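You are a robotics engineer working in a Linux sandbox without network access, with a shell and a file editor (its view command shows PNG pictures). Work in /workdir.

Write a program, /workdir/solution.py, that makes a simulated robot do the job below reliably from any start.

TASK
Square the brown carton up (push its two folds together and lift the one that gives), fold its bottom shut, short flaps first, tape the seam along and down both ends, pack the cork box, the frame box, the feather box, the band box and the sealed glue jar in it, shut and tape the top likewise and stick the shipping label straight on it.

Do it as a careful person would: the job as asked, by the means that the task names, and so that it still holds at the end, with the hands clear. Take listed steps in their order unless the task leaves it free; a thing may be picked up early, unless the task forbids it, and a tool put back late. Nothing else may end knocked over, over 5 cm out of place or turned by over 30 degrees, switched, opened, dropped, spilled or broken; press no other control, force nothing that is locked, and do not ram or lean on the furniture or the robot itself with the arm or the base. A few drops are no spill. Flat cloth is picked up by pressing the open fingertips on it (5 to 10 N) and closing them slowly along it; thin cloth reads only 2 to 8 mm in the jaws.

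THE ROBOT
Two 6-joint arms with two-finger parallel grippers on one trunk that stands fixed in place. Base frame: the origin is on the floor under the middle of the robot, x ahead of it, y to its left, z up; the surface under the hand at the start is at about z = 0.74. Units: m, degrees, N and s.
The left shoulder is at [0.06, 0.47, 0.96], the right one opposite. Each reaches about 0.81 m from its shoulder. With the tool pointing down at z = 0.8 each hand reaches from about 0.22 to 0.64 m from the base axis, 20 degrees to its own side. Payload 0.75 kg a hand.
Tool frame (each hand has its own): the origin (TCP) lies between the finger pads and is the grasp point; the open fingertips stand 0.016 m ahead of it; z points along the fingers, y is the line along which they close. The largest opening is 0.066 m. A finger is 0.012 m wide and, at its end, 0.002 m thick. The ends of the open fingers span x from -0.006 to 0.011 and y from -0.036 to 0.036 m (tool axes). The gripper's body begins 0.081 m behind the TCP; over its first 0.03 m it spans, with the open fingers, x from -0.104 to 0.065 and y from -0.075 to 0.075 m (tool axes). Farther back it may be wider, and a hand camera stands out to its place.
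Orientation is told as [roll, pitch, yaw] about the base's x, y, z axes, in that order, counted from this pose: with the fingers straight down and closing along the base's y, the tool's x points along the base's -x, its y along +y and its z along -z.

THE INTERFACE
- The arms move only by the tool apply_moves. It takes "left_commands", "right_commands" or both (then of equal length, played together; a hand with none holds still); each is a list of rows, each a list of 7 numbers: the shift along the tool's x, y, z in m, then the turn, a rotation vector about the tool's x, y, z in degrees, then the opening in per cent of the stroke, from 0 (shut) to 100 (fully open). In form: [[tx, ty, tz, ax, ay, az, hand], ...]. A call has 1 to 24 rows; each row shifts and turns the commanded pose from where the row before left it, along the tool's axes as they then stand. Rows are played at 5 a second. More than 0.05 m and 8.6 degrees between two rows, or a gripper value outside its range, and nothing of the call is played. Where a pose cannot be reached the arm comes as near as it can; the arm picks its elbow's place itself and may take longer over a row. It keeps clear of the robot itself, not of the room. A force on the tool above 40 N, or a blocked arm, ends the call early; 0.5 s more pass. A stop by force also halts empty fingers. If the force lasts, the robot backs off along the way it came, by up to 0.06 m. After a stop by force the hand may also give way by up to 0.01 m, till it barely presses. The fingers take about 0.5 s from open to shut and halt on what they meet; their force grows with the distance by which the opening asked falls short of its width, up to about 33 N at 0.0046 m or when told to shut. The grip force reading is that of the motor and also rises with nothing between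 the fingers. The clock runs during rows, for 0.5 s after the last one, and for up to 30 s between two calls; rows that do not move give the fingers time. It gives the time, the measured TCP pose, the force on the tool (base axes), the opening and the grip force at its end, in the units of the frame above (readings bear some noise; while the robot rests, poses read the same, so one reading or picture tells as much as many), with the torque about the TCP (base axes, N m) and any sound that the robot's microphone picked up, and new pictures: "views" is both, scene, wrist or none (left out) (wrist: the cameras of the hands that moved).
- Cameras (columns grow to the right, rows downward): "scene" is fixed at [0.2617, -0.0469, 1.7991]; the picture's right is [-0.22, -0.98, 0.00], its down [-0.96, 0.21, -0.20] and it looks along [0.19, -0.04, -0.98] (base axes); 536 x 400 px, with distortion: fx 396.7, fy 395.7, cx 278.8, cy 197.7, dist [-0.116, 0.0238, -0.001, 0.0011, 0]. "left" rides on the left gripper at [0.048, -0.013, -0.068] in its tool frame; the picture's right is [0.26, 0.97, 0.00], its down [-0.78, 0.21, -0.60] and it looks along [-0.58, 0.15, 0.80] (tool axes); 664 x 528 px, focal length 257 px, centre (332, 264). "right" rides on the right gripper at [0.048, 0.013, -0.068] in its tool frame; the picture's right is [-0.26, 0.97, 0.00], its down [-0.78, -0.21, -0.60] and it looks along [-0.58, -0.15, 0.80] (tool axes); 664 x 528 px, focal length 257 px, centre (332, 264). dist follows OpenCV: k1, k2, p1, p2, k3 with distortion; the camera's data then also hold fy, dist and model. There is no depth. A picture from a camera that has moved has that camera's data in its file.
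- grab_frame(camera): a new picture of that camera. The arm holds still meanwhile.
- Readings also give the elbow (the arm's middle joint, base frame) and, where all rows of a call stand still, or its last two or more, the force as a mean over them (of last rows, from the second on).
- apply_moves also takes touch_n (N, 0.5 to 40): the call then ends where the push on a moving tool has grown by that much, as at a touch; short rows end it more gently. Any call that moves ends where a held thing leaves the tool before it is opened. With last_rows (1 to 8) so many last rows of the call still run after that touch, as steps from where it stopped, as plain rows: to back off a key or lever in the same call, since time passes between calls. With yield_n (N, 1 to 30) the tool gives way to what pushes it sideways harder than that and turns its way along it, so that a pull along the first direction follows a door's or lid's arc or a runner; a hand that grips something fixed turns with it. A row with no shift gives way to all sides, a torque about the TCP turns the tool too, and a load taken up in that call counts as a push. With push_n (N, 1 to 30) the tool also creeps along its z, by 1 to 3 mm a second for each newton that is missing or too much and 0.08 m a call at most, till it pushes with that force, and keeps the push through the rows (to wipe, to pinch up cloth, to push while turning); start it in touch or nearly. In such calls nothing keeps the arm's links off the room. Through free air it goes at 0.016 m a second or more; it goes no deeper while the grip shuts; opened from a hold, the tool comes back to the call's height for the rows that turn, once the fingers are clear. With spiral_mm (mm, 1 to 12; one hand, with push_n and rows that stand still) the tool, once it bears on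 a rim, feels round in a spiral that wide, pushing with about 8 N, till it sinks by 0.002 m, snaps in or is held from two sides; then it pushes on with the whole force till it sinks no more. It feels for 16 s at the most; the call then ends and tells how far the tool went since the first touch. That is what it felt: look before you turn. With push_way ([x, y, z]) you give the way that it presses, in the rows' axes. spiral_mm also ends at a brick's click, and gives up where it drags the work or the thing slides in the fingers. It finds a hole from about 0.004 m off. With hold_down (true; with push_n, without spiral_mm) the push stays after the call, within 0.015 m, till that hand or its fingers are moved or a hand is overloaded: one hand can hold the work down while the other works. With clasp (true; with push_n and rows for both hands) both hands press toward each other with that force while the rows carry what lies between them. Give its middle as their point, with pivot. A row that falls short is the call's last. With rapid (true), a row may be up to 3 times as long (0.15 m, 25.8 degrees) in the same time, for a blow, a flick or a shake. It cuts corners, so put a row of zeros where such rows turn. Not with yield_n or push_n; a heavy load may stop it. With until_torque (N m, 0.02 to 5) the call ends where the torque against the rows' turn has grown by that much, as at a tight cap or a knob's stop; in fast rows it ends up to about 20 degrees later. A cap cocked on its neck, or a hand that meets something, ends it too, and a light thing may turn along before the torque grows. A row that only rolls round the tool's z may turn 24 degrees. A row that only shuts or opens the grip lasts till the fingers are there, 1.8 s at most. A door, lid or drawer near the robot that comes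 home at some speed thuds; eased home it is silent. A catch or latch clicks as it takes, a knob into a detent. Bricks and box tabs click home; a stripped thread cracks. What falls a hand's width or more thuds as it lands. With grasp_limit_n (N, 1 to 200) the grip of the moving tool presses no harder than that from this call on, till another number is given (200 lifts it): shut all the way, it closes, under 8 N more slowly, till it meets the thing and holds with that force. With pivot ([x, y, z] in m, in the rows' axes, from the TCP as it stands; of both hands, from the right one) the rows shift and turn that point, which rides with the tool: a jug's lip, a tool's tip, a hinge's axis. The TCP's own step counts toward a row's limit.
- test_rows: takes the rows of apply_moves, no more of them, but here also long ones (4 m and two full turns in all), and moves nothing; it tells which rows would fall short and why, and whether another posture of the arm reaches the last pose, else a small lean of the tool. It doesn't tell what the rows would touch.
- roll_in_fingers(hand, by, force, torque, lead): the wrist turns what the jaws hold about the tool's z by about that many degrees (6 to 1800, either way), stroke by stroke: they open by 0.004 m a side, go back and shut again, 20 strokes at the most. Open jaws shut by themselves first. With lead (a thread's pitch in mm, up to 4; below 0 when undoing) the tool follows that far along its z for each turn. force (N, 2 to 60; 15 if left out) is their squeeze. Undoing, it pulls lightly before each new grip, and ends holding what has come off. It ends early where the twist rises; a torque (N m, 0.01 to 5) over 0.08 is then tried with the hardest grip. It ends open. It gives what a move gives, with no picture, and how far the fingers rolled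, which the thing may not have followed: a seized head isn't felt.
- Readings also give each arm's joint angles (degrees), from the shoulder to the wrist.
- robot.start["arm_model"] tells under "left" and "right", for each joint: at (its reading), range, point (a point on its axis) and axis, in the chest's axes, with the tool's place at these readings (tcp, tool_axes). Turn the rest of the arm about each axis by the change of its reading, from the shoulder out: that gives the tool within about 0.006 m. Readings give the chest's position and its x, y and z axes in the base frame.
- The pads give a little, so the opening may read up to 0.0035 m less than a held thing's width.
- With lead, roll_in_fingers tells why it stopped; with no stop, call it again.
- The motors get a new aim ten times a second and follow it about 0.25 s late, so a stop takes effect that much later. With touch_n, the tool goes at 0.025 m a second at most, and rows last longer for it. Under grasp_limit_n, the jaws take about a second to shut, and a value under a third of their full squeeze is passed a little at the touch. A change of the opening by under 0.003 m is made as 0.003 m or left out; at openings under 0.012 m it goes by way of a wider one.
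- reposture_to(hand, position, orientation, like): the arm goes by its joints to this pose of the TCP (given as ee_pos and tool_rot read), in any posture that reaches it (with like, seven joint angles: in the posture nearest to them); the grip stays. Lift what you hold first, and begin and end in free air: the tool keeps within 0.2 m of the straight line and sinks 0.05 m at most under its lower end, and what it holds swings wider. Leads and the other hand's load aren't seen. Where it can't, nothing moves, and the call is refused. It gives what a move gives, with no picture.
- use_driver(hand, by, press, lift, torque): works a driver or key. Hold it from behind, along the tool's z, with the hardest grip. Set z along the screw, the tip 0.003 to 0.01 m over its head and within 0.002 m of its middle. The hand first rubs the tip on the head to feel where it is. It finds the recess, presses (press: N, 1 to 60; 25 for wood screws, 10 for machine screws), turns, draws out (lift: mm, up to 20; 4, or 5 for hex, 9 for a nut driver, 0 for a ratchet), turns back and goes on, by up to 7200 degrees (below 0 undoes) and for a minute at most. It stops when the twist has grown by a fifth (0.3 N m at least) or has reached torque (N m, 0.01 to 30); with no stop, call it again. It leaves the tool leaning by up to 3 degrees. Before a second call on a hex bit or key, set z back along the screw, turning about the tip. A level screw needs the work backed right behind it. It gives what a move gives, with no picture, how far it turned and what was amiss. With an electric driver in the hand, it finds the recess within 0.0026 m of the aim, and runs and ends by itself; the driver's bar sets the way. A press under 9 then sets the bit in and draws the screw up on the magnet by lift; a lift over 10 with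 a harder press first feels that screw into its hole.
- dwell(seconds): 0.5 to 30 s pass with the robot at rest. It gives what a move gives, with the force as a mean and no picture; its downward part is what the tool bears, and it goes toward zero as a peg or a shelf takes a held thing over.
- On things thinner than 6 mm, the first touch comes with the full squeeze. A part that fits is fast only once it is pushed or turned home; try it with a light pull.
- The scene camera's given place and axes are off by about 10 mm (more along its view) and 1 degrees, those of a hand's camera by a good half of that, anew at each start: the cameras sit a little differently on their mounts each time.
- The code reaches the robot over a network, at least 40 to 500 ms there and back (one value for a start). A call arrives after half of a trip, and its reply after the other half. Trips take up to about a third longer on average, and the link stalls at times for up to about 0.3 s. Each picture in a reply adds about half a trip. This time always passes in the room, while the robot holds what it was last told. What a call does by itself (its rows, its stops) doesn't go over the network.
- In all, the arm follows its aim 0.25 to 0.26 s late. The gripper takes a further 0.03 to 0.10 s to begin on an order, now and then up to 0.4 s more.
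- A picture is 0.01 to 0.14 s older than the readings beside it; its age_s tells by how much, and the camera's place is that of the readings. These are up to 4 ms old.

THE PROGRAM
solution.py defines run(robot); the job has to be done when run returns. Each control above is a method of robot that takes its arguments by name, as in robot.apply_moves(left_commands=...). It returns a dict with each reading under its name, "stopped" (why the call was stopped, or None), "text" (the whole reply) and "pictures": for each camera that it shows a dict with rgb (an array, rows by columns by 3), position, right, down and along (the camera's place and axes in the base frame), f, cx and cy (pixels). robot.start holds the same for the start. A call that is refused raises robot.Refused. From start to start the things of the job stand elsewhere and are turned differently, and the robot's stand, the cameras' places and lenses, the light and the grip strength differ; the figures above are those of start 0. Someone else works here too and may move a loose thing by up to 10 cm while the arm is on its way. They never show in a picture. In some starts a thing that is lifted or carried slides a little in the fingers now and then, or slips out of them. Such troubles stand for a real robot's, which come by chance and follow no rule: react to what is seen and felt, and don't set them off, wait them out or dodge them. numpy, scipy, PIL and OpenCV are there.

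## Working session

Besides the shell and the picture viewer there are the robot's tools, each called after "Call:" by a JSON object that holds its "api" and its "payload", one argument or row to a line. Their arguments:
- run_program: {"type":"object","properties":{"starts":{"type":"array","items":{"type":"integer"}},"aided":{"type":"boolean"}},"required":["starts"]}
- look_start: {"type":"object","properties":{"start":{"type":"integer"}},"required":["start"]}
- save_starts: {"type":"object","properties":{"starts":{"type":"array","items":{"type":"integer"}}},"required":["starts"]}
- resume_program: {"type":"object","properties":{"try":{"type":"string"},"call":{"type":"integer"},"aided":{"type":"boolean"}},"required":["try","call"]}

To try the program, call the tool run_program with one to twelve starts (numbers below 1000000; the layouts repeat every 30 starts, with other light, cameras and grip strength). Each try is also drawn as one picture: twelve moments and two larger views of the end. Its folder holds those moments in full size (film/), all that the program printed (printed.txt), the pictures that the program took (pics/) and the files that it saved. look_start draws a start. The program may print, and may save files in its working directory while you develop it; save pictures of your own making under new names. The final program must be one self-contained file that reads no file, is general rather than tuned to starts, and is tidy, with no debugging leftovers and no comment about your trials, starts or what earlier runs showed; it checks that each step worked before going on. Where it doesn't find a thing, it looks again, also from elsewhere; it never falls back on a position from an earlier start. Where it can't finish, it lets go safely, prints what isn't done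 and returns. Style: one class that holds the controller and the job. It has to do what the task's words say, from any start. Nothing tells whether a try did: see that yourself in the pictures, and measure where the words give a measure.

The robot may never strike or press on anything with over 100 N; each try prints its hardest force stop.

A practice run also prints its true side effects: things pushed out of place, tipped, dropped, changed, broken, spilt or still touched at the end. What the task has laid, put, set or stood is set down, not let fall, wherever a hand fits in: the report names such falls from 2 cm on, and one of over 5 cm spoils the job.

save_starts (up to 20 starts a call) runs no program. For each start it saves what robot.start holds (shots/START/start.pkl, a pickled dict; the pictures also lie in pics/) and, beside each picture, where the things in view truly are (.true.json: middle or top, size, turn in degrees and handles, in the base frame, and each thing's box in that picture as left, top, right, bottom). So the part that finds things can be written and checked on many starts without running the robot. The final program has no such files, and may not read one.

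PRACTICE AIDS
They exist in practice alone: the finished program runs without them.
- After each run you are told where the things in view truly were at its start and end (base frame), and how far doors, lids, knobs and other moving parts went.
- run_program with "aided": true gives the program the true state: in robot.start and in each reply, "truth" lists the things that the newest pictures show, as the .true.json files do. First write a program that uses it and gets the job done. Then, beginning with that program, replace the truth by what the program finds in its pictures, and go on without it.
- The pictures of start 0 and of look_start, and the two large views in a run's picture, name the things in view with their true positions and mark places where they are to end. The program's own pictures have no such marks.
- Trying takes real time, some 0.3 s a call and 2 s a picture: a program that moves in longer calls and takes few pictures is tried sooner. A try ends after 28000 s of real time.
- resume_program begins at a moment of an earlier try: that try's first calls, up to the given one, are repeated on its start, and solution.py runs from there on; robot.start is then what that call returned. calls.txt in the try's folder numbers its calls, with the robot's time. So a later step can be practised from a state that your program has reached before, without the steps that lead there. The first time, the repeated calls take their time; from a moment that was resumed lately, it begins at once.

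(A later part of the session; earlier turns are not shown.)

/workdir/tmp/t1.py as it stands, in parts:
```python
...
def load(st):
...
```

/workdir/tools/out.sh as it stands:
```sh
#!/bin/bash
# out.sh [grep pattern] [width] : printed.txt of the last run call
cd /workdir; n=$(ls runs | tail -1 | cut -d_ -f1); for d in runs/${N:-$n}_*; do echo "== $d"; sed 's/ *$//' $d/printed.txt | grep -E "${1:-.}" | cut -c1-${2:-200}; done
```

Call:
{"api": "resume_program", "payload": {
  "try": "080_start0",
  "call": 139,
  "aided": true
}}

```text
start 0: the program ran to its end; ended at 742 s after 160 calls; force stops 0; side effects: none; picture: runs/083_start0/film.png
truly, at the start (base frame, m): brown carton middle [0.39, -0.174, 0.742], turned -68.0 degrees; cork box middle [0.325, 0.031, 0.753], turned 174.0 degrees; brown carton inside top [0.348, -0.191, 0.818], turned -68.0 degrees; frame box middle [0.448, 0.032, 0.76], turned 171.0 degrees; feather box middle [0.336, 0.216, 0.755], turned 150.0 degrees; band box middle [0.481, 0.24, 0.754], turned 179.0 degrees; sealed glue jar middle [0.467, 0.149, 0.759], turned -27.0 degrees; shipping label middle [0.568, 0.125, 0.815], turned -110.0 degrees; brown carton left bottom flap middle [0.3, -0.178, 0.748], turned to 0.0 degrees (shut 90.0, open 0.0); brown carton left wall middle [0.378, -0.146, 0.748], turned to 2.0 degrees (shut 90.0, open 0.0); brown carton front bottom flap middle [0.307, -0.208, 0.742], turned to 0.0 degrees (shut 90.0, open 0.0); brown carton left top flap middle [0.457, -0.115, 0.748], turned to 0.0 degrees (shut 90.0, open 0.0); brown carton front top flap middle [0.472, -0.141, 0.742], turned to 0.0 degrees (shut 90.0, open 0.0); brown carton back bottom flap middle [0.363,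 -0.347, 0.751], turned to 0.0 degrees (shut 90.0, open 0.0); brown carton back wall middle [0.446, -0.313, 0.751], turned to 178.0 degrees (shut 90.0, open 0.0); label feeder middle [0.593, 0.116, 0.777], turned -110.0 degrees
truly, at the end (base frame, m): brown carton middle [0.445, -0.072, 0.866], turned 143.0 degrees; cork box middle [0.325, 0.122, 0.753], turned -29.0 degrees; brown carton inside top [0.399, -0.133, 0.911], turned 143.0 degrees; frame box middle [0.448, 0.032, 0.76], turned 171.0 degrees; feather box middle [0.336, 0.216, 0.755], turned 150.0 degrees; band box middle [0.481, 0.24, 0.754], turned 179.0 degrees; sealed glue jar middle [0.467, 0.149, 0.759], turned -27.0 degrees; shipping label middle [0.568, 0.125, 0.815], turned -110.0 degrees; red tape gun middle [0.474, -0.52, 0.769], turned 13.0 degrees; glued skirt middle [0.445, -0.758, 0.781], turned 90.0 degrees; glued skirt middle [0.355, -0.758, 0.781], turned 90.0 degrees; glued skirt middle [0.535, -0.758, 0.781], turned 90.0 degrees; glued skirt middle [0.4, -0.842, 0.781], turned 90.0 degrees; glued skirt middle [0.49, -0.842, 0.781], turned 90.0 degrees; brown carton left wall middle [0.482, -0.196, 0.866], turned to 87.9 degrees (shut 90.0, open 0.0); brown carton left top flap middle [0.482, -0.196, 0.782], turned to -0.1 degrees (shut 90.0, open 0.0)
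truly, parts that move: brown carton left bottom flap turns from 90 (shut) to 0 (open) degrees: 0 at the start, -0.2 to 149.3 on the way, 90 at the end; brown carton left wall turns from 90 (shut) to 0 (open) degrees: 2 at the start, 2 to 135 on the way, 87.9 at the end; brown carton front bottom flap turns from 90 (shut) to 0 (open) degrees: 0 at the start, -28.5 to 90.4 on the way, 90.3 at the end; brown carton left top flap turns from 90 (shut) to 0 (open) degrees: 0 at the start, -0.1 to 0 on the way, -0.1 at the end; brown carton front top flap turns from 90 (shut) to 0 (open) degrees: 0 at the start, 0 to 3 on the way, 2.6 at the end; brown carton back bottom flap turns from 90 (shut) to 0 (open) degrees: 0 at the start, -26.2 to 90.3 on the way, 90.2 at the end; brown carton back wall turns from 90 (shut) to 0 (open) degrees: 178 at the start, 45 to 178 on the way, 92.1 at the end; brown carton back top flap turns from 90 (shut) to 0 (open) degrees: 0 at the start, -0.2 to 2.5 on the way, 1.2 at the end
```

```bash
cd /workdir; tools/out.sh . 220
```

```text
== runs/083_start0
STEP 2 square the carton up call 139 10:47:07 cpu 0 pics 0
  143 see carto sh0.80 x1 d5 at 465,-164,810/-96 nz0 err -1,-0,-3/-0.1 sq 58(58)
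  156 see carto sh0.62 x1 d8 at 388,-127,879/143 nz-87 err -1,-2,-3/-0.3 sq 58(62) bb-3
  161 peak at 392,-124,883/149 nz-90 err -5,-5,-7/-6.3 sq 135(62) rb-14 l e10,5,1 F10,-9,-1 r e-9,9,-2 F-14,-1,-4
  164 spread at 390,-132,882/143 nz-89 err -4,3,-6/0.5 sq 92(62) bb-26 fb-28 rb-4 l e-4,-0,-2 F6,-9,-1 r e-2,0,-1 F6,6,0
  168 see carto sh0.79 x1 d9 at 391,-135,880/143 nz-88 err -2,0,-1/-0.2 sq 92(91) bb-15 fb-14 rb-4
  172 see carto sh0.76 x1 d3 at 394,-132,869/143 nz-90 err -1,0,-1/-0.4 sq 91(90) bb-12 fb-14 rb-4
STEP 3 fold the short bottom flaps call 172 10:49:03 cpu 3 pics 10
  173 see carto sh0.75 x1 d1 at 394,-132,869/143 nz-90 err -1,-0,-1/-0.0 sq 91(90) bb-12 fb-14 rb-4
  177 see carto sh0.78 x1 d0 at 394,-132,869/143 nz-90 err -1,-0,-2/-0.2 sq 91(90) bb-12 fb-14 rb-4
  183 see carto sh0.82 x1 d1 at 394,-132,869/143 nz-90 err -1,-0,-2/0.0 sq 91(91) bb-12 rb-4 fb-14
  184 short at 412,-150,869/142 nz-90 err -19,17,-2/0.9 sq 73(91) rb20 bb-12 fb-14 l e-11,-4,1 F-10,13,-0 r e0,-1,-2 F7,1,-1
  NOTE 187 ['stopped in row 3 (left hand): the held thing left the tool; the commanded pose is now the measured one']
  NOTE 189 ['stopped in row 3 (left hand): the held thing left the tool; the commanded pose is now the measured one']
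  191 pinch at 399,-135,869/143 nz-90 err -5,3,-3/0.0 sq 88(91) rb146 bb-12 fb-14 l e1,-3,5 F7,-12,1 r e1,-1,-1 F2,1,1
  195 [((0.73), 83), ((0.74), 81), ((0.7), 31), ((0.68), 10)] at 399,-135,869/143 nz-90 err -5,3,-2/0.1 sq 89(91) rb85 bb-12 fb-14 l e-0,2,1 F-7,14,-4 r e-1,-2,-1 F0,1,-5
  199 see carto sh0.79 x1 d2 at 399,-135,869/143 nz-90 err -1,1,-1/-0.3 sq 89(89) fb-14 rb85 bb-12
  204 see carto sh0.90 x1 d2 at 399,-135,869/143 nz-90 err -1,2,-1/-0.6 sq 89(89) fb-14 rb85 bb-12
  205 short at 393,-134,869/142 nz-90 err 5,1,-1/0.2 sq 87(89) lb21 fb-13 rb85 bb-12 l e-3,-1,-2 F1,-5,0 r e8,-7,2 F14,2,3
  NOTE 208 ['stopped in row 3 (right hand): the held thing left the tool; the commanded pose is now the measured one']
  NOTE 210 ['stopped in row 3 (right hand): the held thing left the tool; the commanded pose is now the measured one']
  212 pinch at 393,-135,869/143 nz-90 err 5,2,-1/-0.1 sq 88(89) lb149 fb-14 rb85 l e-5,-1,-2 F-1,1,0 r e-2,4,2 F-4,-1,2
  216 [((0.81), 90), ((0.77), 66), ((0.72), 33), ((0.63), 10)] at 393,-136,869/143 nz-90 err 4,3,-1/0.0 sq 89(89) fb-14 lb90 rb85 bb-12 l e-3,-1,-4 F-8,11,-5 r e-2,1,-1 F-1,0,-3
STEP 4 shut and tape the bottom call 216 10:51:01 cpu 8 pics 26
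  221 see carto sh0.89 x1 d1 at 393,-136,869/142 nz-90 err -1,1,0/-0.2 sq 89(89) bb-12 fb-14 rb85 lb90
  226 near at 399,-134,869/143 nz-90 err -7,-1,0/-1.0 sq 89(89) bb90 rb90 lb90 bt2 l e6,-1,2 F4,-3,6 r e2,1,-1 F4,-0,8
  234 see carto sh0.83 x1 d9 at 401,-134,869/143 nz-90 err -0,0,0/-0.3 sq 88(87) rb90 bb90 fb90 lb90
  236 see tape  sh0.84 x1 d1 err -0,0,-0/-0
  239 see tape  sh0.69 x1 d0 err -0,0,-0/-0
  247 see carto sh0.81 x1 d1 at 401,-133,869/143 nz-90 err -0,-0,0/-0.5 sq 88(87) rb90 bb90 fb90 lb90
  250 wall err -3,1,-5/-3 tilt89 l e1,-1,2 F1,-0,22 r e2,-3,-1 F11,2,-2
  NOTE 251 ['heard: rip']
  NOTE 252 ['heard: rip']
  NOTE 253 ['heard: rip']
  NOTE 258 ['heard: rip, rip']
  258 top err -1,0,-3/-1 tilt89 l e1,-1,2 F1,0,22 r e2,-6,-2 F6,2,8
  NOTE 262 ['heard: rip, rip, rip, rip']
  266 edge at 402,-133,869/143 nz-90 err -1,-1,0/-0.6 sq 88(87) fb90 rb90 lb90 bb90 l e0,-2,3 F7,-8,22 r e4,-4,-3 F-1,-4,7
  NOTE 267 ['heard: rip']
  NOTE 273 ['heard: rip']
  273 near err 2,1,-0/1 tilt91 l e0,-2,3 F8,-9,23 r e3,-2,-1 F-6,13,-6
  NOTE 274 ['heard: rip, rip']
  NOTE 289 ['heard: snap']
  298 see tape  sh0.85 x1 d4 err -0,0,-0/-1
  299 see carto sh0.62 x1 d4 at 401,-134,869/143 nz-90 err -4,0,0/0.0 sq 88(87)
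ALL DONE 299
END 10:54:52 cpu 14 pics 43
```

View /workdir/runs/083_start0/film.png

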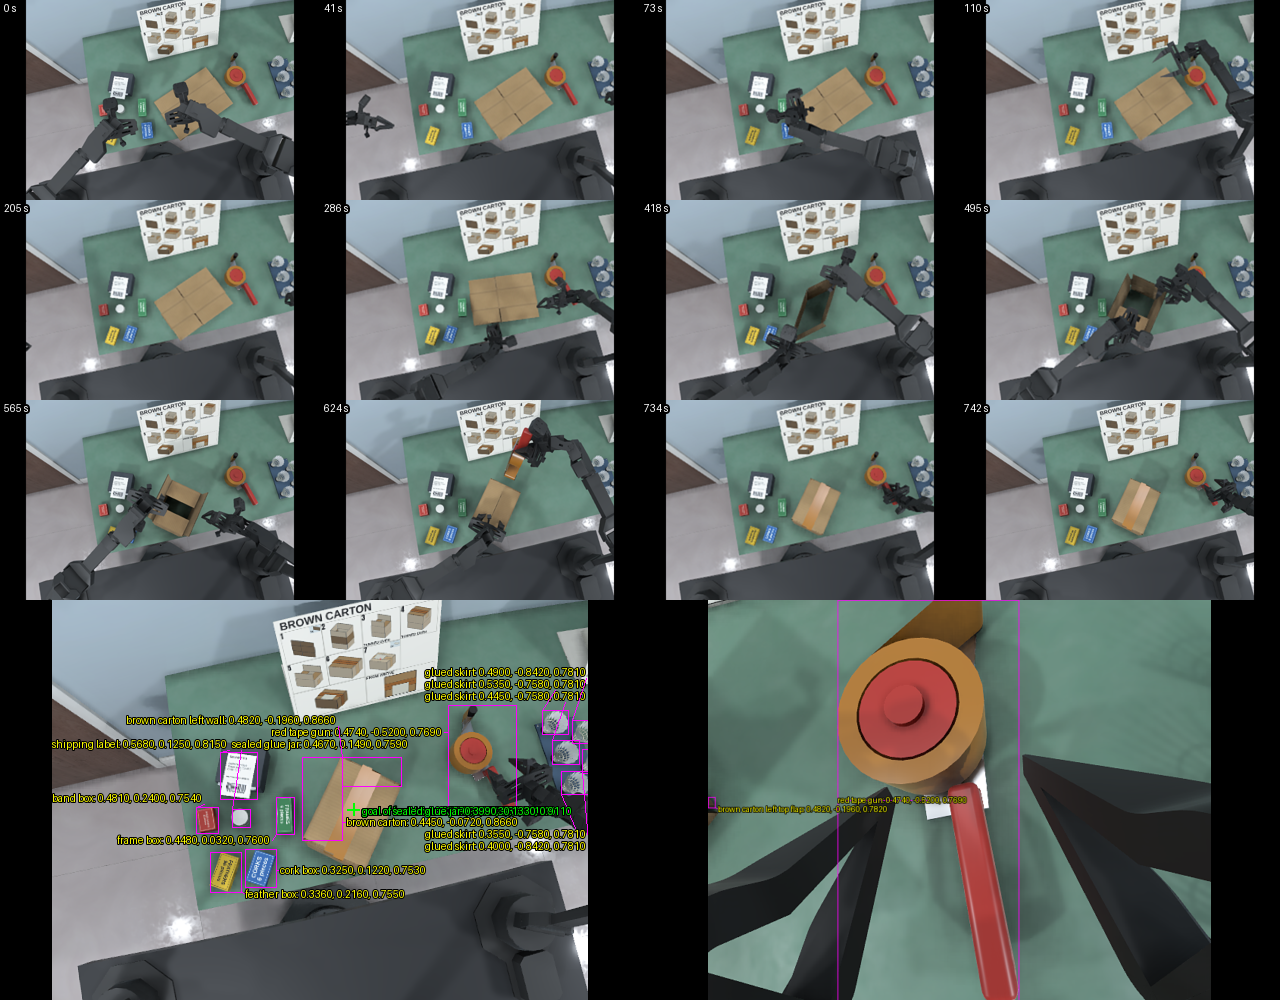

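```bash
cd /workdir
cat tools/pic.py; ls runs/080_start0/pics | head -40; cat exp/e44.py exp/e45.py
```

```text
"""pic.py run name... : pictures side by side (name like 162_left; scene pictures are cropped)"""
import sys,cv2,numpy as np,os
S=int(os.environ.get('S',400)); ims=[]
for n in sys.argv[2:]:
    im=cv2.imread(f'/workdir/runs/{sys.argv[1]}/pics/{n}.png')
    if 'scene' in n: im=im[90:330,170:470]
    ims.append(cv2.resize(im,(S*5//4,S),interpolation=cv2.INTER_CUBIC))
c=min(len(ims),1500//(S*5//4)); ims+=[0*ims[0]]*(-len(ims)%c); cv2.imwrite('/workdir/tmp/a.png',np.vstack([np.hstack(ims[i:i+c]) for i in range(0,len(ims),c)]))
000_left.json
000_left.png
000_right.json
000_right.png
000_scene.json
000_scene.png
004_scene.json
004_scene.png
007_left.json
007_left.png
009_left.json
009_left.png
012_left.json
012_left.png
015_left.json
015_left.png
017_left.json
017_left.png
020_left.json
020_left.png
022_left.json
022_left.png
025_left.json
025_left.png
027_left.json
027_left.png
030_left.json
030_left.png
033_left.json
033_left.png
035_left.json
035_left.png
038_left.json
038_left.png
045_right.json
045_right.png
047_right.json
047_right.png
050_right.json
050_right.png
def main(b):
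    b.verbose=False
    C,u,n,w=level(b); H=(L,R_); m=np.cross(Z,u); S={L:1,R_:-1}
    def at(h,C,Q,gap=0): return tip(C+Q@(S[h]*(0.1085+gap)*u+0.038*m+0.025*Z),Q@frame(-S[h]*u,S[h]*unit(Z*.3-m)*k))
    k=1
    if at(L,C,np.eye(3))[1][2,0]>0: k=-1
    I=np.eye(3)
    def sq(F): b.force[L]=-F*u; b.force[R_]=F*u; b.play({h:[b.cmd[h]]*5 for h in H})
    both(b,*[(b.cmd[h][0]+S[h]*.012*u,b.cmd[h][1]) for h in H]); b.grip={L:80,R_:80}; b.by(L,.03*u+.2*Z); b.jgo(L,b.cmd[L][0],frame(down(-u,30),b.cmd[L][1][:,1])); b.jgo(L,b.cmd[L][0],at(L,C,I)[1],flip=True); b.go(L,*at(L,C,I,.02)); both(b,*[at(h,C,I,.012) for h in H]); both(b,*[at(h,C,I) for h in H],v=.003); sq(18); clook(b)
    C=V(.42,-.13,C[2]); Q=rot(Z,-22); b.force={h:Q@b.force[h] for h in H}; both(b,*[at(h,C,Q) for h in H],v=.006,w=2); u=Q@u; m=Q@m; w=Q@w; ax=np.cross(m,Z); P=[]
    for a in np.r_[0,0,0,np.arange(0,91,3),90,90,90]:
        Q=rot(ax,a); low=max(-(Q@(x*m+z*Z))[2] for x in (-.0785,.0785) for z in (-.126,.0523)); P.append((V(C[0],C[1],.742+low+min(.015,.005*len(P),.005*(36-len(P))))+V(.04,0,0)*a/90,Q))
    for i in range(0,len(P),10): b.play({h:[at(h,c,Q) for c,Q in P[i:i+10]] for h in H},views='scene'); cshow(b)
    sq(0); both(b,*[at(h,*P[-1],.02) for h in H],v=.006); both(b,*[(b.cmd[h][0]+.13*Z,b.cmd[h][1]) for h in H]); clook(b)
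    b.jgo(L,V(0.3,0.25,1.05),rpy(0,0,-60)); b.jgo(R_,V(0.33,-0.35,1.08),rpy(0,0,30))
    C,u,n,w=carton(b)
    if DRY: C,Q=P[-1]; n=Q@n; w=Q@w
    M=np.column_stack([u,n,w]); G=C+0.0767*Z+0.11*n; R=frame(rot(Z,0)@-n,-Z)
    b.jgo(R_,G-0.04*R[:,2]+0.1*Z,R,g=50); b.go(R_,G-0.04*R[:,2]); b.go(R_,G,v=0.01); b.hold(R_,0,2); clook(b)
    at=lambda C1,M1:(C1+M1@M.T@(G-C),M1@M.T@R)
    b.go(R_,*at(C+0.02*Z,M),v=0.01); cshow(b)
    b.go(R_,*at(V(0.42,-0.15,0.87),np.column_stack([u,Z,np.cross(u,Z)])),v=0.01,w=4); cshow(b)
    M1=np.column_stack([hd(140),Z,np.cross(hd(140),Z)])
    b.go(R_,*at(V(0.38,-0.15,0.85),M1),v=0.01,w=4); clook(b)
    b.go(R_,*at(V(0.38,-0.15,0.794),M1),v=0.01,w=4); cshow(b)
    b.hold(R_,60,2); b.by(R_,0.08*Z); clook(b)
def main(b):
    b.verbose=False
    b.jgo(L,V(0.3,0.25,1.05),rpy(0,0,-60)); b.jgo(R_,V(0.33,-0.35,1.08),rpy(0,0,30))
    C,u,n,w=carton(b)
    M=np.column_stack([u,n,w]); G=C+0.0767*Z+0.11*n; R=frame(rot(Z,0)@-n,-Z)
    b.jgo(R_,G-0.04*R[:,2]+0.1*Z,R,g=50); b.go(R_,G-0.04*R[:,2]); b.go(R_,G,v=0.01); b.hold(R_,0,2); clook(b)
    at=lambda C1,M1:(C1+M1@M.T@(G-C),M1@M.T@R)
    b.go(R_,*at(C+0.06*Z,M),v=0.01); cshow(b)
    b.go(R_,*at(V(0.42,-0.15,0.89),np.column_stack([u,Z,np.cross(u,Z)])),v=0.01,w=4); cshow(b)
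    M1=np.column_stack([hd(95),Z,np.cross(hd(95),Z)])
    b.go(R_,*at(V(0.38,-0.13,0.85),M1),v=0.01,w=4); clook(b)
    b.go(R_,*at(V(0.38,-0.13,0.794),M1),v=0.01,w=4); cshow(b)
    b.hold(R_,60,2); b.by(R_,0.08*Z); clook(b)
```

```bash
cd /workdir; ls tmp/*.png pics | head -50; python3 - <<'EOF'
import cv2,glob,numpy as np
best=[]
for f in glob.glob('runs/00[0-9]_start*/pics/*_[lr]*.png'):
    im=cv2.imread(f); h=cv2.cvtColor(im,cv2.COLOR_BGR2HSV); w=((h[...,1]<25)&(h[...,2]>170)); e=cv2.Canny(im,80,160)>0
    best.append(((cv2.dilate(w.astype(np.uint8),np.ones((5,5)))&e).sum(),f))
print(sorted(best)[-6:])
EOF
```

```text
tmp/a.png
tmp/b.png
tmp/c1.png
tmp/c2.png
tmp/m1.png
tmp/m2.png
tmp/m3.png
tmp/r005.png
tmp/r007.png
tmp/r008.png
tmp/r009.png
tmp/r010.png

pics:
[(np.uint64(9374), 'runs/006_start0/pics/013_right.png'), (np.uint64(9680), 'runs/006_start0/pics/031_right.png'), (np.uint64(9824), 'runs/006_start10/pics/032_right.png'), (np.uint64(10143), 'runs/006_start10/pics/041_right.png'), (np.uint64(10320), 'runs/006_start7/pics/088_left.png'), (np.uint64(10414), 'runs/006_start10/pics/078_left.png')]
```

```bash
cd /workdir; ls runs/00[1-5]*/pics | head -40; python3 - <<'EOF'
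import cv2,numpy as np
ims=[cv2.imread('runs/'+f) for f in ('006_start10/pics/041_right.png','006_start0/pics/031_right.png')]
cv2.imwrite('tmp/a.png',np.hstack(ims))
EOF
```

```text
runs/002_start0/pics:
000_left.json
000_left.png
000_right.json
000_right.png
000_scene.json
000_scene.png

runs/004_start0/pics:
000_left.json
000_left.png
000_right.json
000_right.png
000_scene.json
000_scene.png
005_right.json
005_right.png
007_right.json
007_right.png
008_right.json
008_right.png
009_right.json
009_right.png
010_right.json
010_right.png
013_right.json
013_right.png
013_scene.json
013_scene.png
014_right.json
014_right.png
015_right.json
015_right.png
016_right.json
016_right.png
018_right.json
018_right.png
022_left.json
022_left.png
023_left.json
```

View /workdir/tmp/a.png

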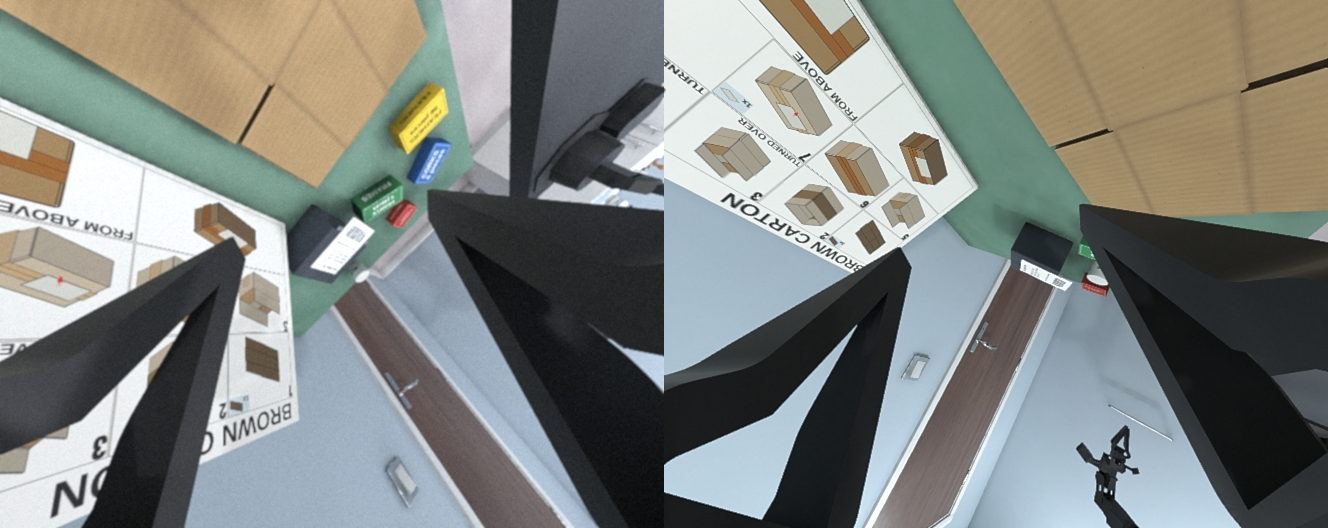

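```bash
cd /workdir; python3 - <<'EOF'
import cv2,numpy as np
ims=[cv2.resize(cv2.imread('runs/004_start0/pics/%03d_right.png'%f),None,fx=.5,fy=.5) for f in (5,7,8,9,10)]
cv2.imwrite('tmp/a.png',np.hstack(ims))
EOF
grep -o '"name": "[^"]*"' -rh shots/0/pics/*.true.json | sort | uniq -c; python3 -c "
import json,glob
for f in glob.glob('shots/0/pics/*scene.true.json'):
    for t in (lambda d:d if isinstance(d,list) else d.get('things',d))(json.load(open(f))):
        if 'label' in str(t) : print(t)
"
```

```text
      3 "name": "band box"
      3 "name": "brown carton back bottom flap"
      3 "name": "brown carton back wall"
      3 "name": "brown carton front bottom flap"
      3 "name": "brown carton front top flap"
      3 "name": "brown carton inside"
      3 "name": "brown carton left bottom flap"
      3 "name": "brown carton left top flap"
      3 "name": "brown carton left wall"
      3 "name": "brown carton"
      3 "name": "cork box"
      3 "name": "feather box"
      3 "name": "frame box"
      3 "name": "label feeder"
      3 "name": "sealed glue jar"
      3 "name": "shipping label"
{'name': 'shipping label', 'centre': [0.568, 0.125, 0.815], 'size': [0.076, 0.114, 0.0], 'yaw': -110.0, 'tilt': 0, 'foot_top_z': [0.814, 0.816], 'box': [168, 152, 205, 199]}
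{'name': 'label feeder', 'centre': [0.593, 0.116, 0.777], 'size': [0.12, 0.118, 0.075], 'yaw': -110.0, 'tilt': 0, 'foot_top_z': [0.74, 0.815], 'box': [163, 142, 219, 193]}
```

View /workdir/tmp/a.png

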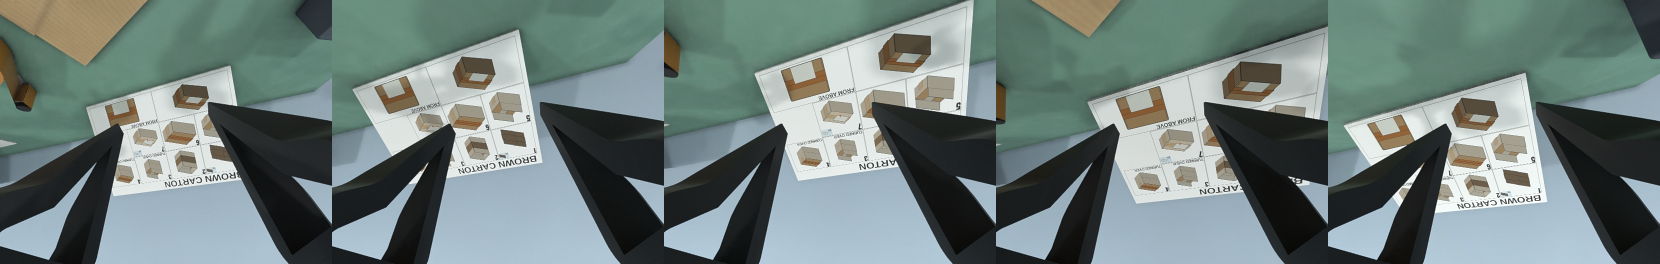

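```bash
cd /workdir; python3 - <<'EOF'
import cv2,numpy as np
im=cv2.imread('runs/004_start0/pics/008_right.png')
src=np.float32([[(965-664)*2,168*2],[(799-664)*2,181*2],[(754-664)*2,72*2],[(974-664)*2,-2*2]])
H=cv2.getPerspectiveTransform(src,np.float32([[0,0],[1000,0],[1000,760],[0,760]]))
cv2.imwrite('tmp/a.png',cv2.warpPerspective(im,H,(1000,760),flags=cv2.INTER_CUBIC))
EOF
```

```text
(no output)
```

View /workdir/tmp/a.png

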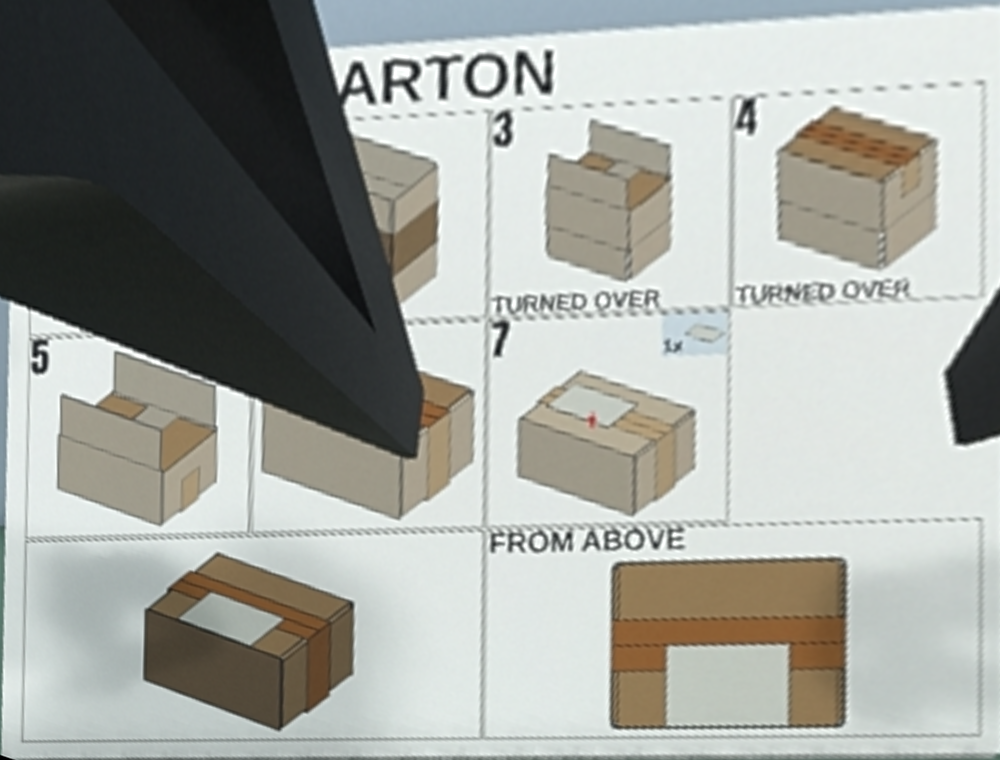

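```bash
cd /workdir; cat exp/e49.py exp/e50.py; ls runs | tail -25 | tr '\n' ' '; cat src/30_image.py | sed -n 1,100p
```

```text
def main(b):
    b.verbose=False
    C,u,n,w=level(b); t=b.T['shipping label']; print(t); c=V(*t['centre']); d=hd(t['yaw']+90); s=np.cross(Z,d)
    def sh(tag): t=b.T['shipping label']; print(b.n,tag,t['centre'],t['yaw'],t.get('tilt'),t['size'],'tcp',b.pose(L)[0],'g',b.last['left_grip_width'],b.F(L),'OLD'*(t['t']!=b.last['time_s']))
    b.jgo(R_,*view_pose(R_,V(.52,-.06,.98),c,b.q(R_),zmin=.94,pix=(0,-.55)),flip=None)
    k,f=pick(b,L,{k:[tip(c-.045*d+z*Z,frame(down(d,25),k*Z)) for z in (0,.1)] for k in (1,-1)}); R=frame(down(d,25),k*Z)
    b.jgo(L,*tip(c-.075*d+.1*Z,R),g=50,flip=f); b.go(L,*tip(c-.075*d,R)); trim(b,L); look(b); b.go(L,*tip(c-.045*d,R),v=.005); sh('in'); b.hold(L,0,3); look(b); sh('shut')
    b.by(L,.01*Z-.03*d,v=.005); sh('pull'); b.by(L,.03*Z-.07*d,v=.008); look(b); sh('out'); b.by(L,.2*Z); look(b); sh('up')
def main(b):
    b.verbose=False
    C,u,n,w=level(b); m=np.cross(Z,u); T=C+.0523*Z-0.028*m
    def sh(tag):
        t=b.T['shipping label']; d=V(*t['centre'])-T
        print(b.n,tag,'u,m,z',(V(d@u,d@m,d[2])*1e3).round(),t['yaw'],t.get('tilt'),t.get('foot_top_z'),'g',b.last['left_grip_width'],b.F(L),b.F(R_),'OLD'*(t['t']!=b.last['time_s']))
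    k=np.sign(b.cmd[L][1][2,1]); R=frame(down(-u,25),k*Z)
    b.by(R_,V(0,-.1,.1)); b.jgo(R_,*view_pose(R_,T-.12*u+.12*m+.12*Z,T,b.q(R_),zmin=.96,pix=(0,-.55)),flip=None)
    b.go(L,*tip(T+.022*u+.1*Z,R)); trim(b,L); look(b); sh('over')
    for s,z in ((.022,.064),(.033,.045),(.041,.025),(.044,.012)):
        b.go(L,*tip(T+s*u+z*Z,R),v=.005); look(b); sh(z)
    Rr=frame(down(u,75),m)
    k,f=pick(b,R_,{k:[tip(T+z*Z,frame(down(u,75),k*m)) for z in (0,.05)] for k in (1,-1)}); Rr=frame(down(u,75),k*m)
    b.jgo(R_,*tip(T-.03*u+.05*Z,Rr),g=60,flip=f); b.go(R_,*tip(T-.03*u,Rr),v=.005); press(b,R_,-12*Z); look(b); sh('pressed')
    b.hold(L,15,2); b.by(L,.03*u,v=.005); look(b); sh('out'); b.by(L,.1*u+.05*Z); look(b); sh('away')
    press(b,R_,0*Z); b.by(R_,.03*Z); look(b); sh('lifted'); b.go(R_,*tip(T+.04*u+.03*Z,Rr)); b.go(R_,*tip(T+.04*u,Rr),v=.005); press(b,R_,-12*Z); press(b,R_,0*Z); b.by(R_,.08*Z); look(b); sh('end'); cshow(b)
065_start0 066_start0 067_start0 068_start0 069_start0 070_start0 071_start0 072_start0 073_start0 074_start0 074_start7 075_start0 076_start0 076_start1 076_start28 077_start28 078_start0 079_start0 080_start0 080_start1 080_start28 080_start7 081_start0 082_start0 083_start0 
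def project(view, points):
    """Pixels of points in a view; NaN for those well outside its field."""
    local = (points - view['pose'][:3, 3]) @ view['pose'][:3, :3]
    flat = local[..., :2] / np.where(local[..., 2:] > 0.01, local[..., 2:], np.nan)
    x, y = flat[..., 0], flat[..., 1]
    k1, k2, p1, p2, k3 = view['lens']
    r = np.where(x * x + y * y < 4, x * x + y * y, np.nan)
    gain = 1 + r * (k1 + r * (k2 + r * k3))
    bent = np.stack([x * gain + 2 * p1 * x * y + p2 * (r + 2 * x * x),
                     y * gain + 2 * p2 * x * y + p1 * (r + 2 * y * y)], -1)
    return bent * view['matrix'].diagonal()[:2] + view['matrix'][:2, 2]


def unproject(view, pixels):
    """Points at unit depth, in the camera's axes, for pixels."""
    flat = cv2.undistortPoints(np.asarray(pixels, float).reshape(-1, 1, 2), view['matrix'], view['lens'])[:, 0]
    return np.c_[flat, np.ones(len(flat))]


def sample(image, pixels):
    """An image's values at a 2-D array of pixels."""
    return cv2.remap(image, np.nan_to_num(pixels).astype(np.float32), None, cv2.INTER_LINEAR,
                     borderMode=cv2.BORDER_REPLICATE)


def tinted(view, colour):
    """How surely each pixel has a colour, from 0 to 1."""
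    if colour not in view:
        balanced = cv2.GaussianBlur((view['rgb'] * view['gains']).astype(np.float32), (0, 0), 0.6)
        hsv = cv2.cvtColor(balanced, cv2.COLOR_RGB2HSV)
        hsv[..., 0] = (hsv[..., 0] + 60) % 360 - 60
        low, high = np.array(COLOURS[colour], np.float32).T
        inside = np.minimum(hsv - low, high - hsv) / np.float32([4, 0.04, 0.04])
        view[colour] = np.clip(inside.min(-1) + 0.5, 0, 1)
    return view[colour]


def in_sight(view, points, screens):
    """Which points lie in the picture with neither an arm nor one of the boxes `screens` before them."""
    pixels, eye = project(view, points), view['pose'][:3, 3]
    seen = ((pixels > 3) & (pixels < np.subtract(view['rgb'].shape[1::-1], 4))).all(-1)
    centres, radii = view['arms']
    rays = points[seen] - eye
    along = unit(rays) @ (centres - eye).T
    hidden = (along > 0) & (along < norm(rays)[:, None]) & (norm(centres - eye) ** 2 - along ** 2 < radii ** 2)
    seen[seen] = ~hidden.any(1) & (cast(eye, rays, screens) > 1 - 0.003 / norm(rays))
    return seen


def outline(view, boxes, samples, screens):
    """Those edge points that lie on the boxes' visible outline: indices, pixels and outward normals."""
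    index, places, along = samples
    points, eye = on_boxes(boxes, index, places), view['pose'][:3, 3]
    chosen = np.flatnonzero(in_sight(view, points, screens))
    points, ways = points[chosen], unit(boxes[index[chosen], :3, along[chosen]])
    across = unit(np.cross(points - eye, ways)) * 0.0002
    free, free_behind = (np.isinf(cast(eye, points + sign * across - eye, boxes)) for sign in (1, -1))
    pixels = project(view, points)
    normals = unit((project(view, points + 0.0002 * ways) - pixels)[:, ::-1] * (1, -1))
    outward = np.sign(((project(view, points + across) - pixels) * normals).sum(1)) * np.where(free, 1, -1)
    keep = free != free_behind
    return chosen[keep], pixels[keep], (normals * outward[:, None])[keep]


def nearest_edges(view, colour, pixels, normals, reach):
    """How far along each normal the patch of a colour ends, in pixels, and how clear that end is."""
    steps = np.arange(-reach - 3, reach + 3.1, 0.5)
    track = pixels[:, None] + steps[:, None] * normals[:, None]
    rgb = sample(view['rgb'], track).astype(np.float32)
    member = cv2.blur(sample(tinted(view, colour), track), (3, 1))
    slope = norm(rgb[:, 2:] - rgb[:, :-2])
    contrast = np.minimum(norm(rgb[:, 9:-3] - rgb[:, 3:-9]) / 15, 1)
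    clarity = member[:, 3:-9] * (1 - 0.7 * member[:, 9:-3]) * contrast
    best = np.argmax(clarity * np.exp(-0.7 * (steps[6:-6] / reach) ** 2), 1)
    rows, window = np.arange(len(best)), best[:, None] + 6 + np.arange(-4, 5)
    weights = slope[rows[:, None], window - 1] ** 4 + 1e-6
    return (weights * steps[window]).sum(1) / weights.sum(1), clarity[rows, best]


def top_view(views, colour, height, screens):
    """How surely each cell of GRID has a colour at a height, over the views that see it."""
    points = GRID + height * Z
    seen = [in_sight(view, points.reshape(-1, 3), screens).reshape(GRID.shape[:2]) for view in views]
    votes = [sample(tinted(view, colour), project(view, points)) for view in views]
    return np.sum(np.multiply(seen, votes), 0) / np.maximum(np.sum(seen, 0), 1)


def footprint(boxes, radius=64):
    """The cells that boxes cover, seen from above, round the origin in the middle."""
    image = np.zeros((2 * radius + 1,) * 2, np.float32)
    for box in boxes:
        cv2.fillConvexPoly(image, cv2.convexHull(np.int32(apply(box, CORNERS)[:, 1::-1] / CELL + radius + 0.5)), 1)
    return image


def feature_tracks(views):
    """Features seen in three or more views: the view, the track and the ray of each sighting."""
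    spots, looks, links = [], [], []
    for view in views:
```

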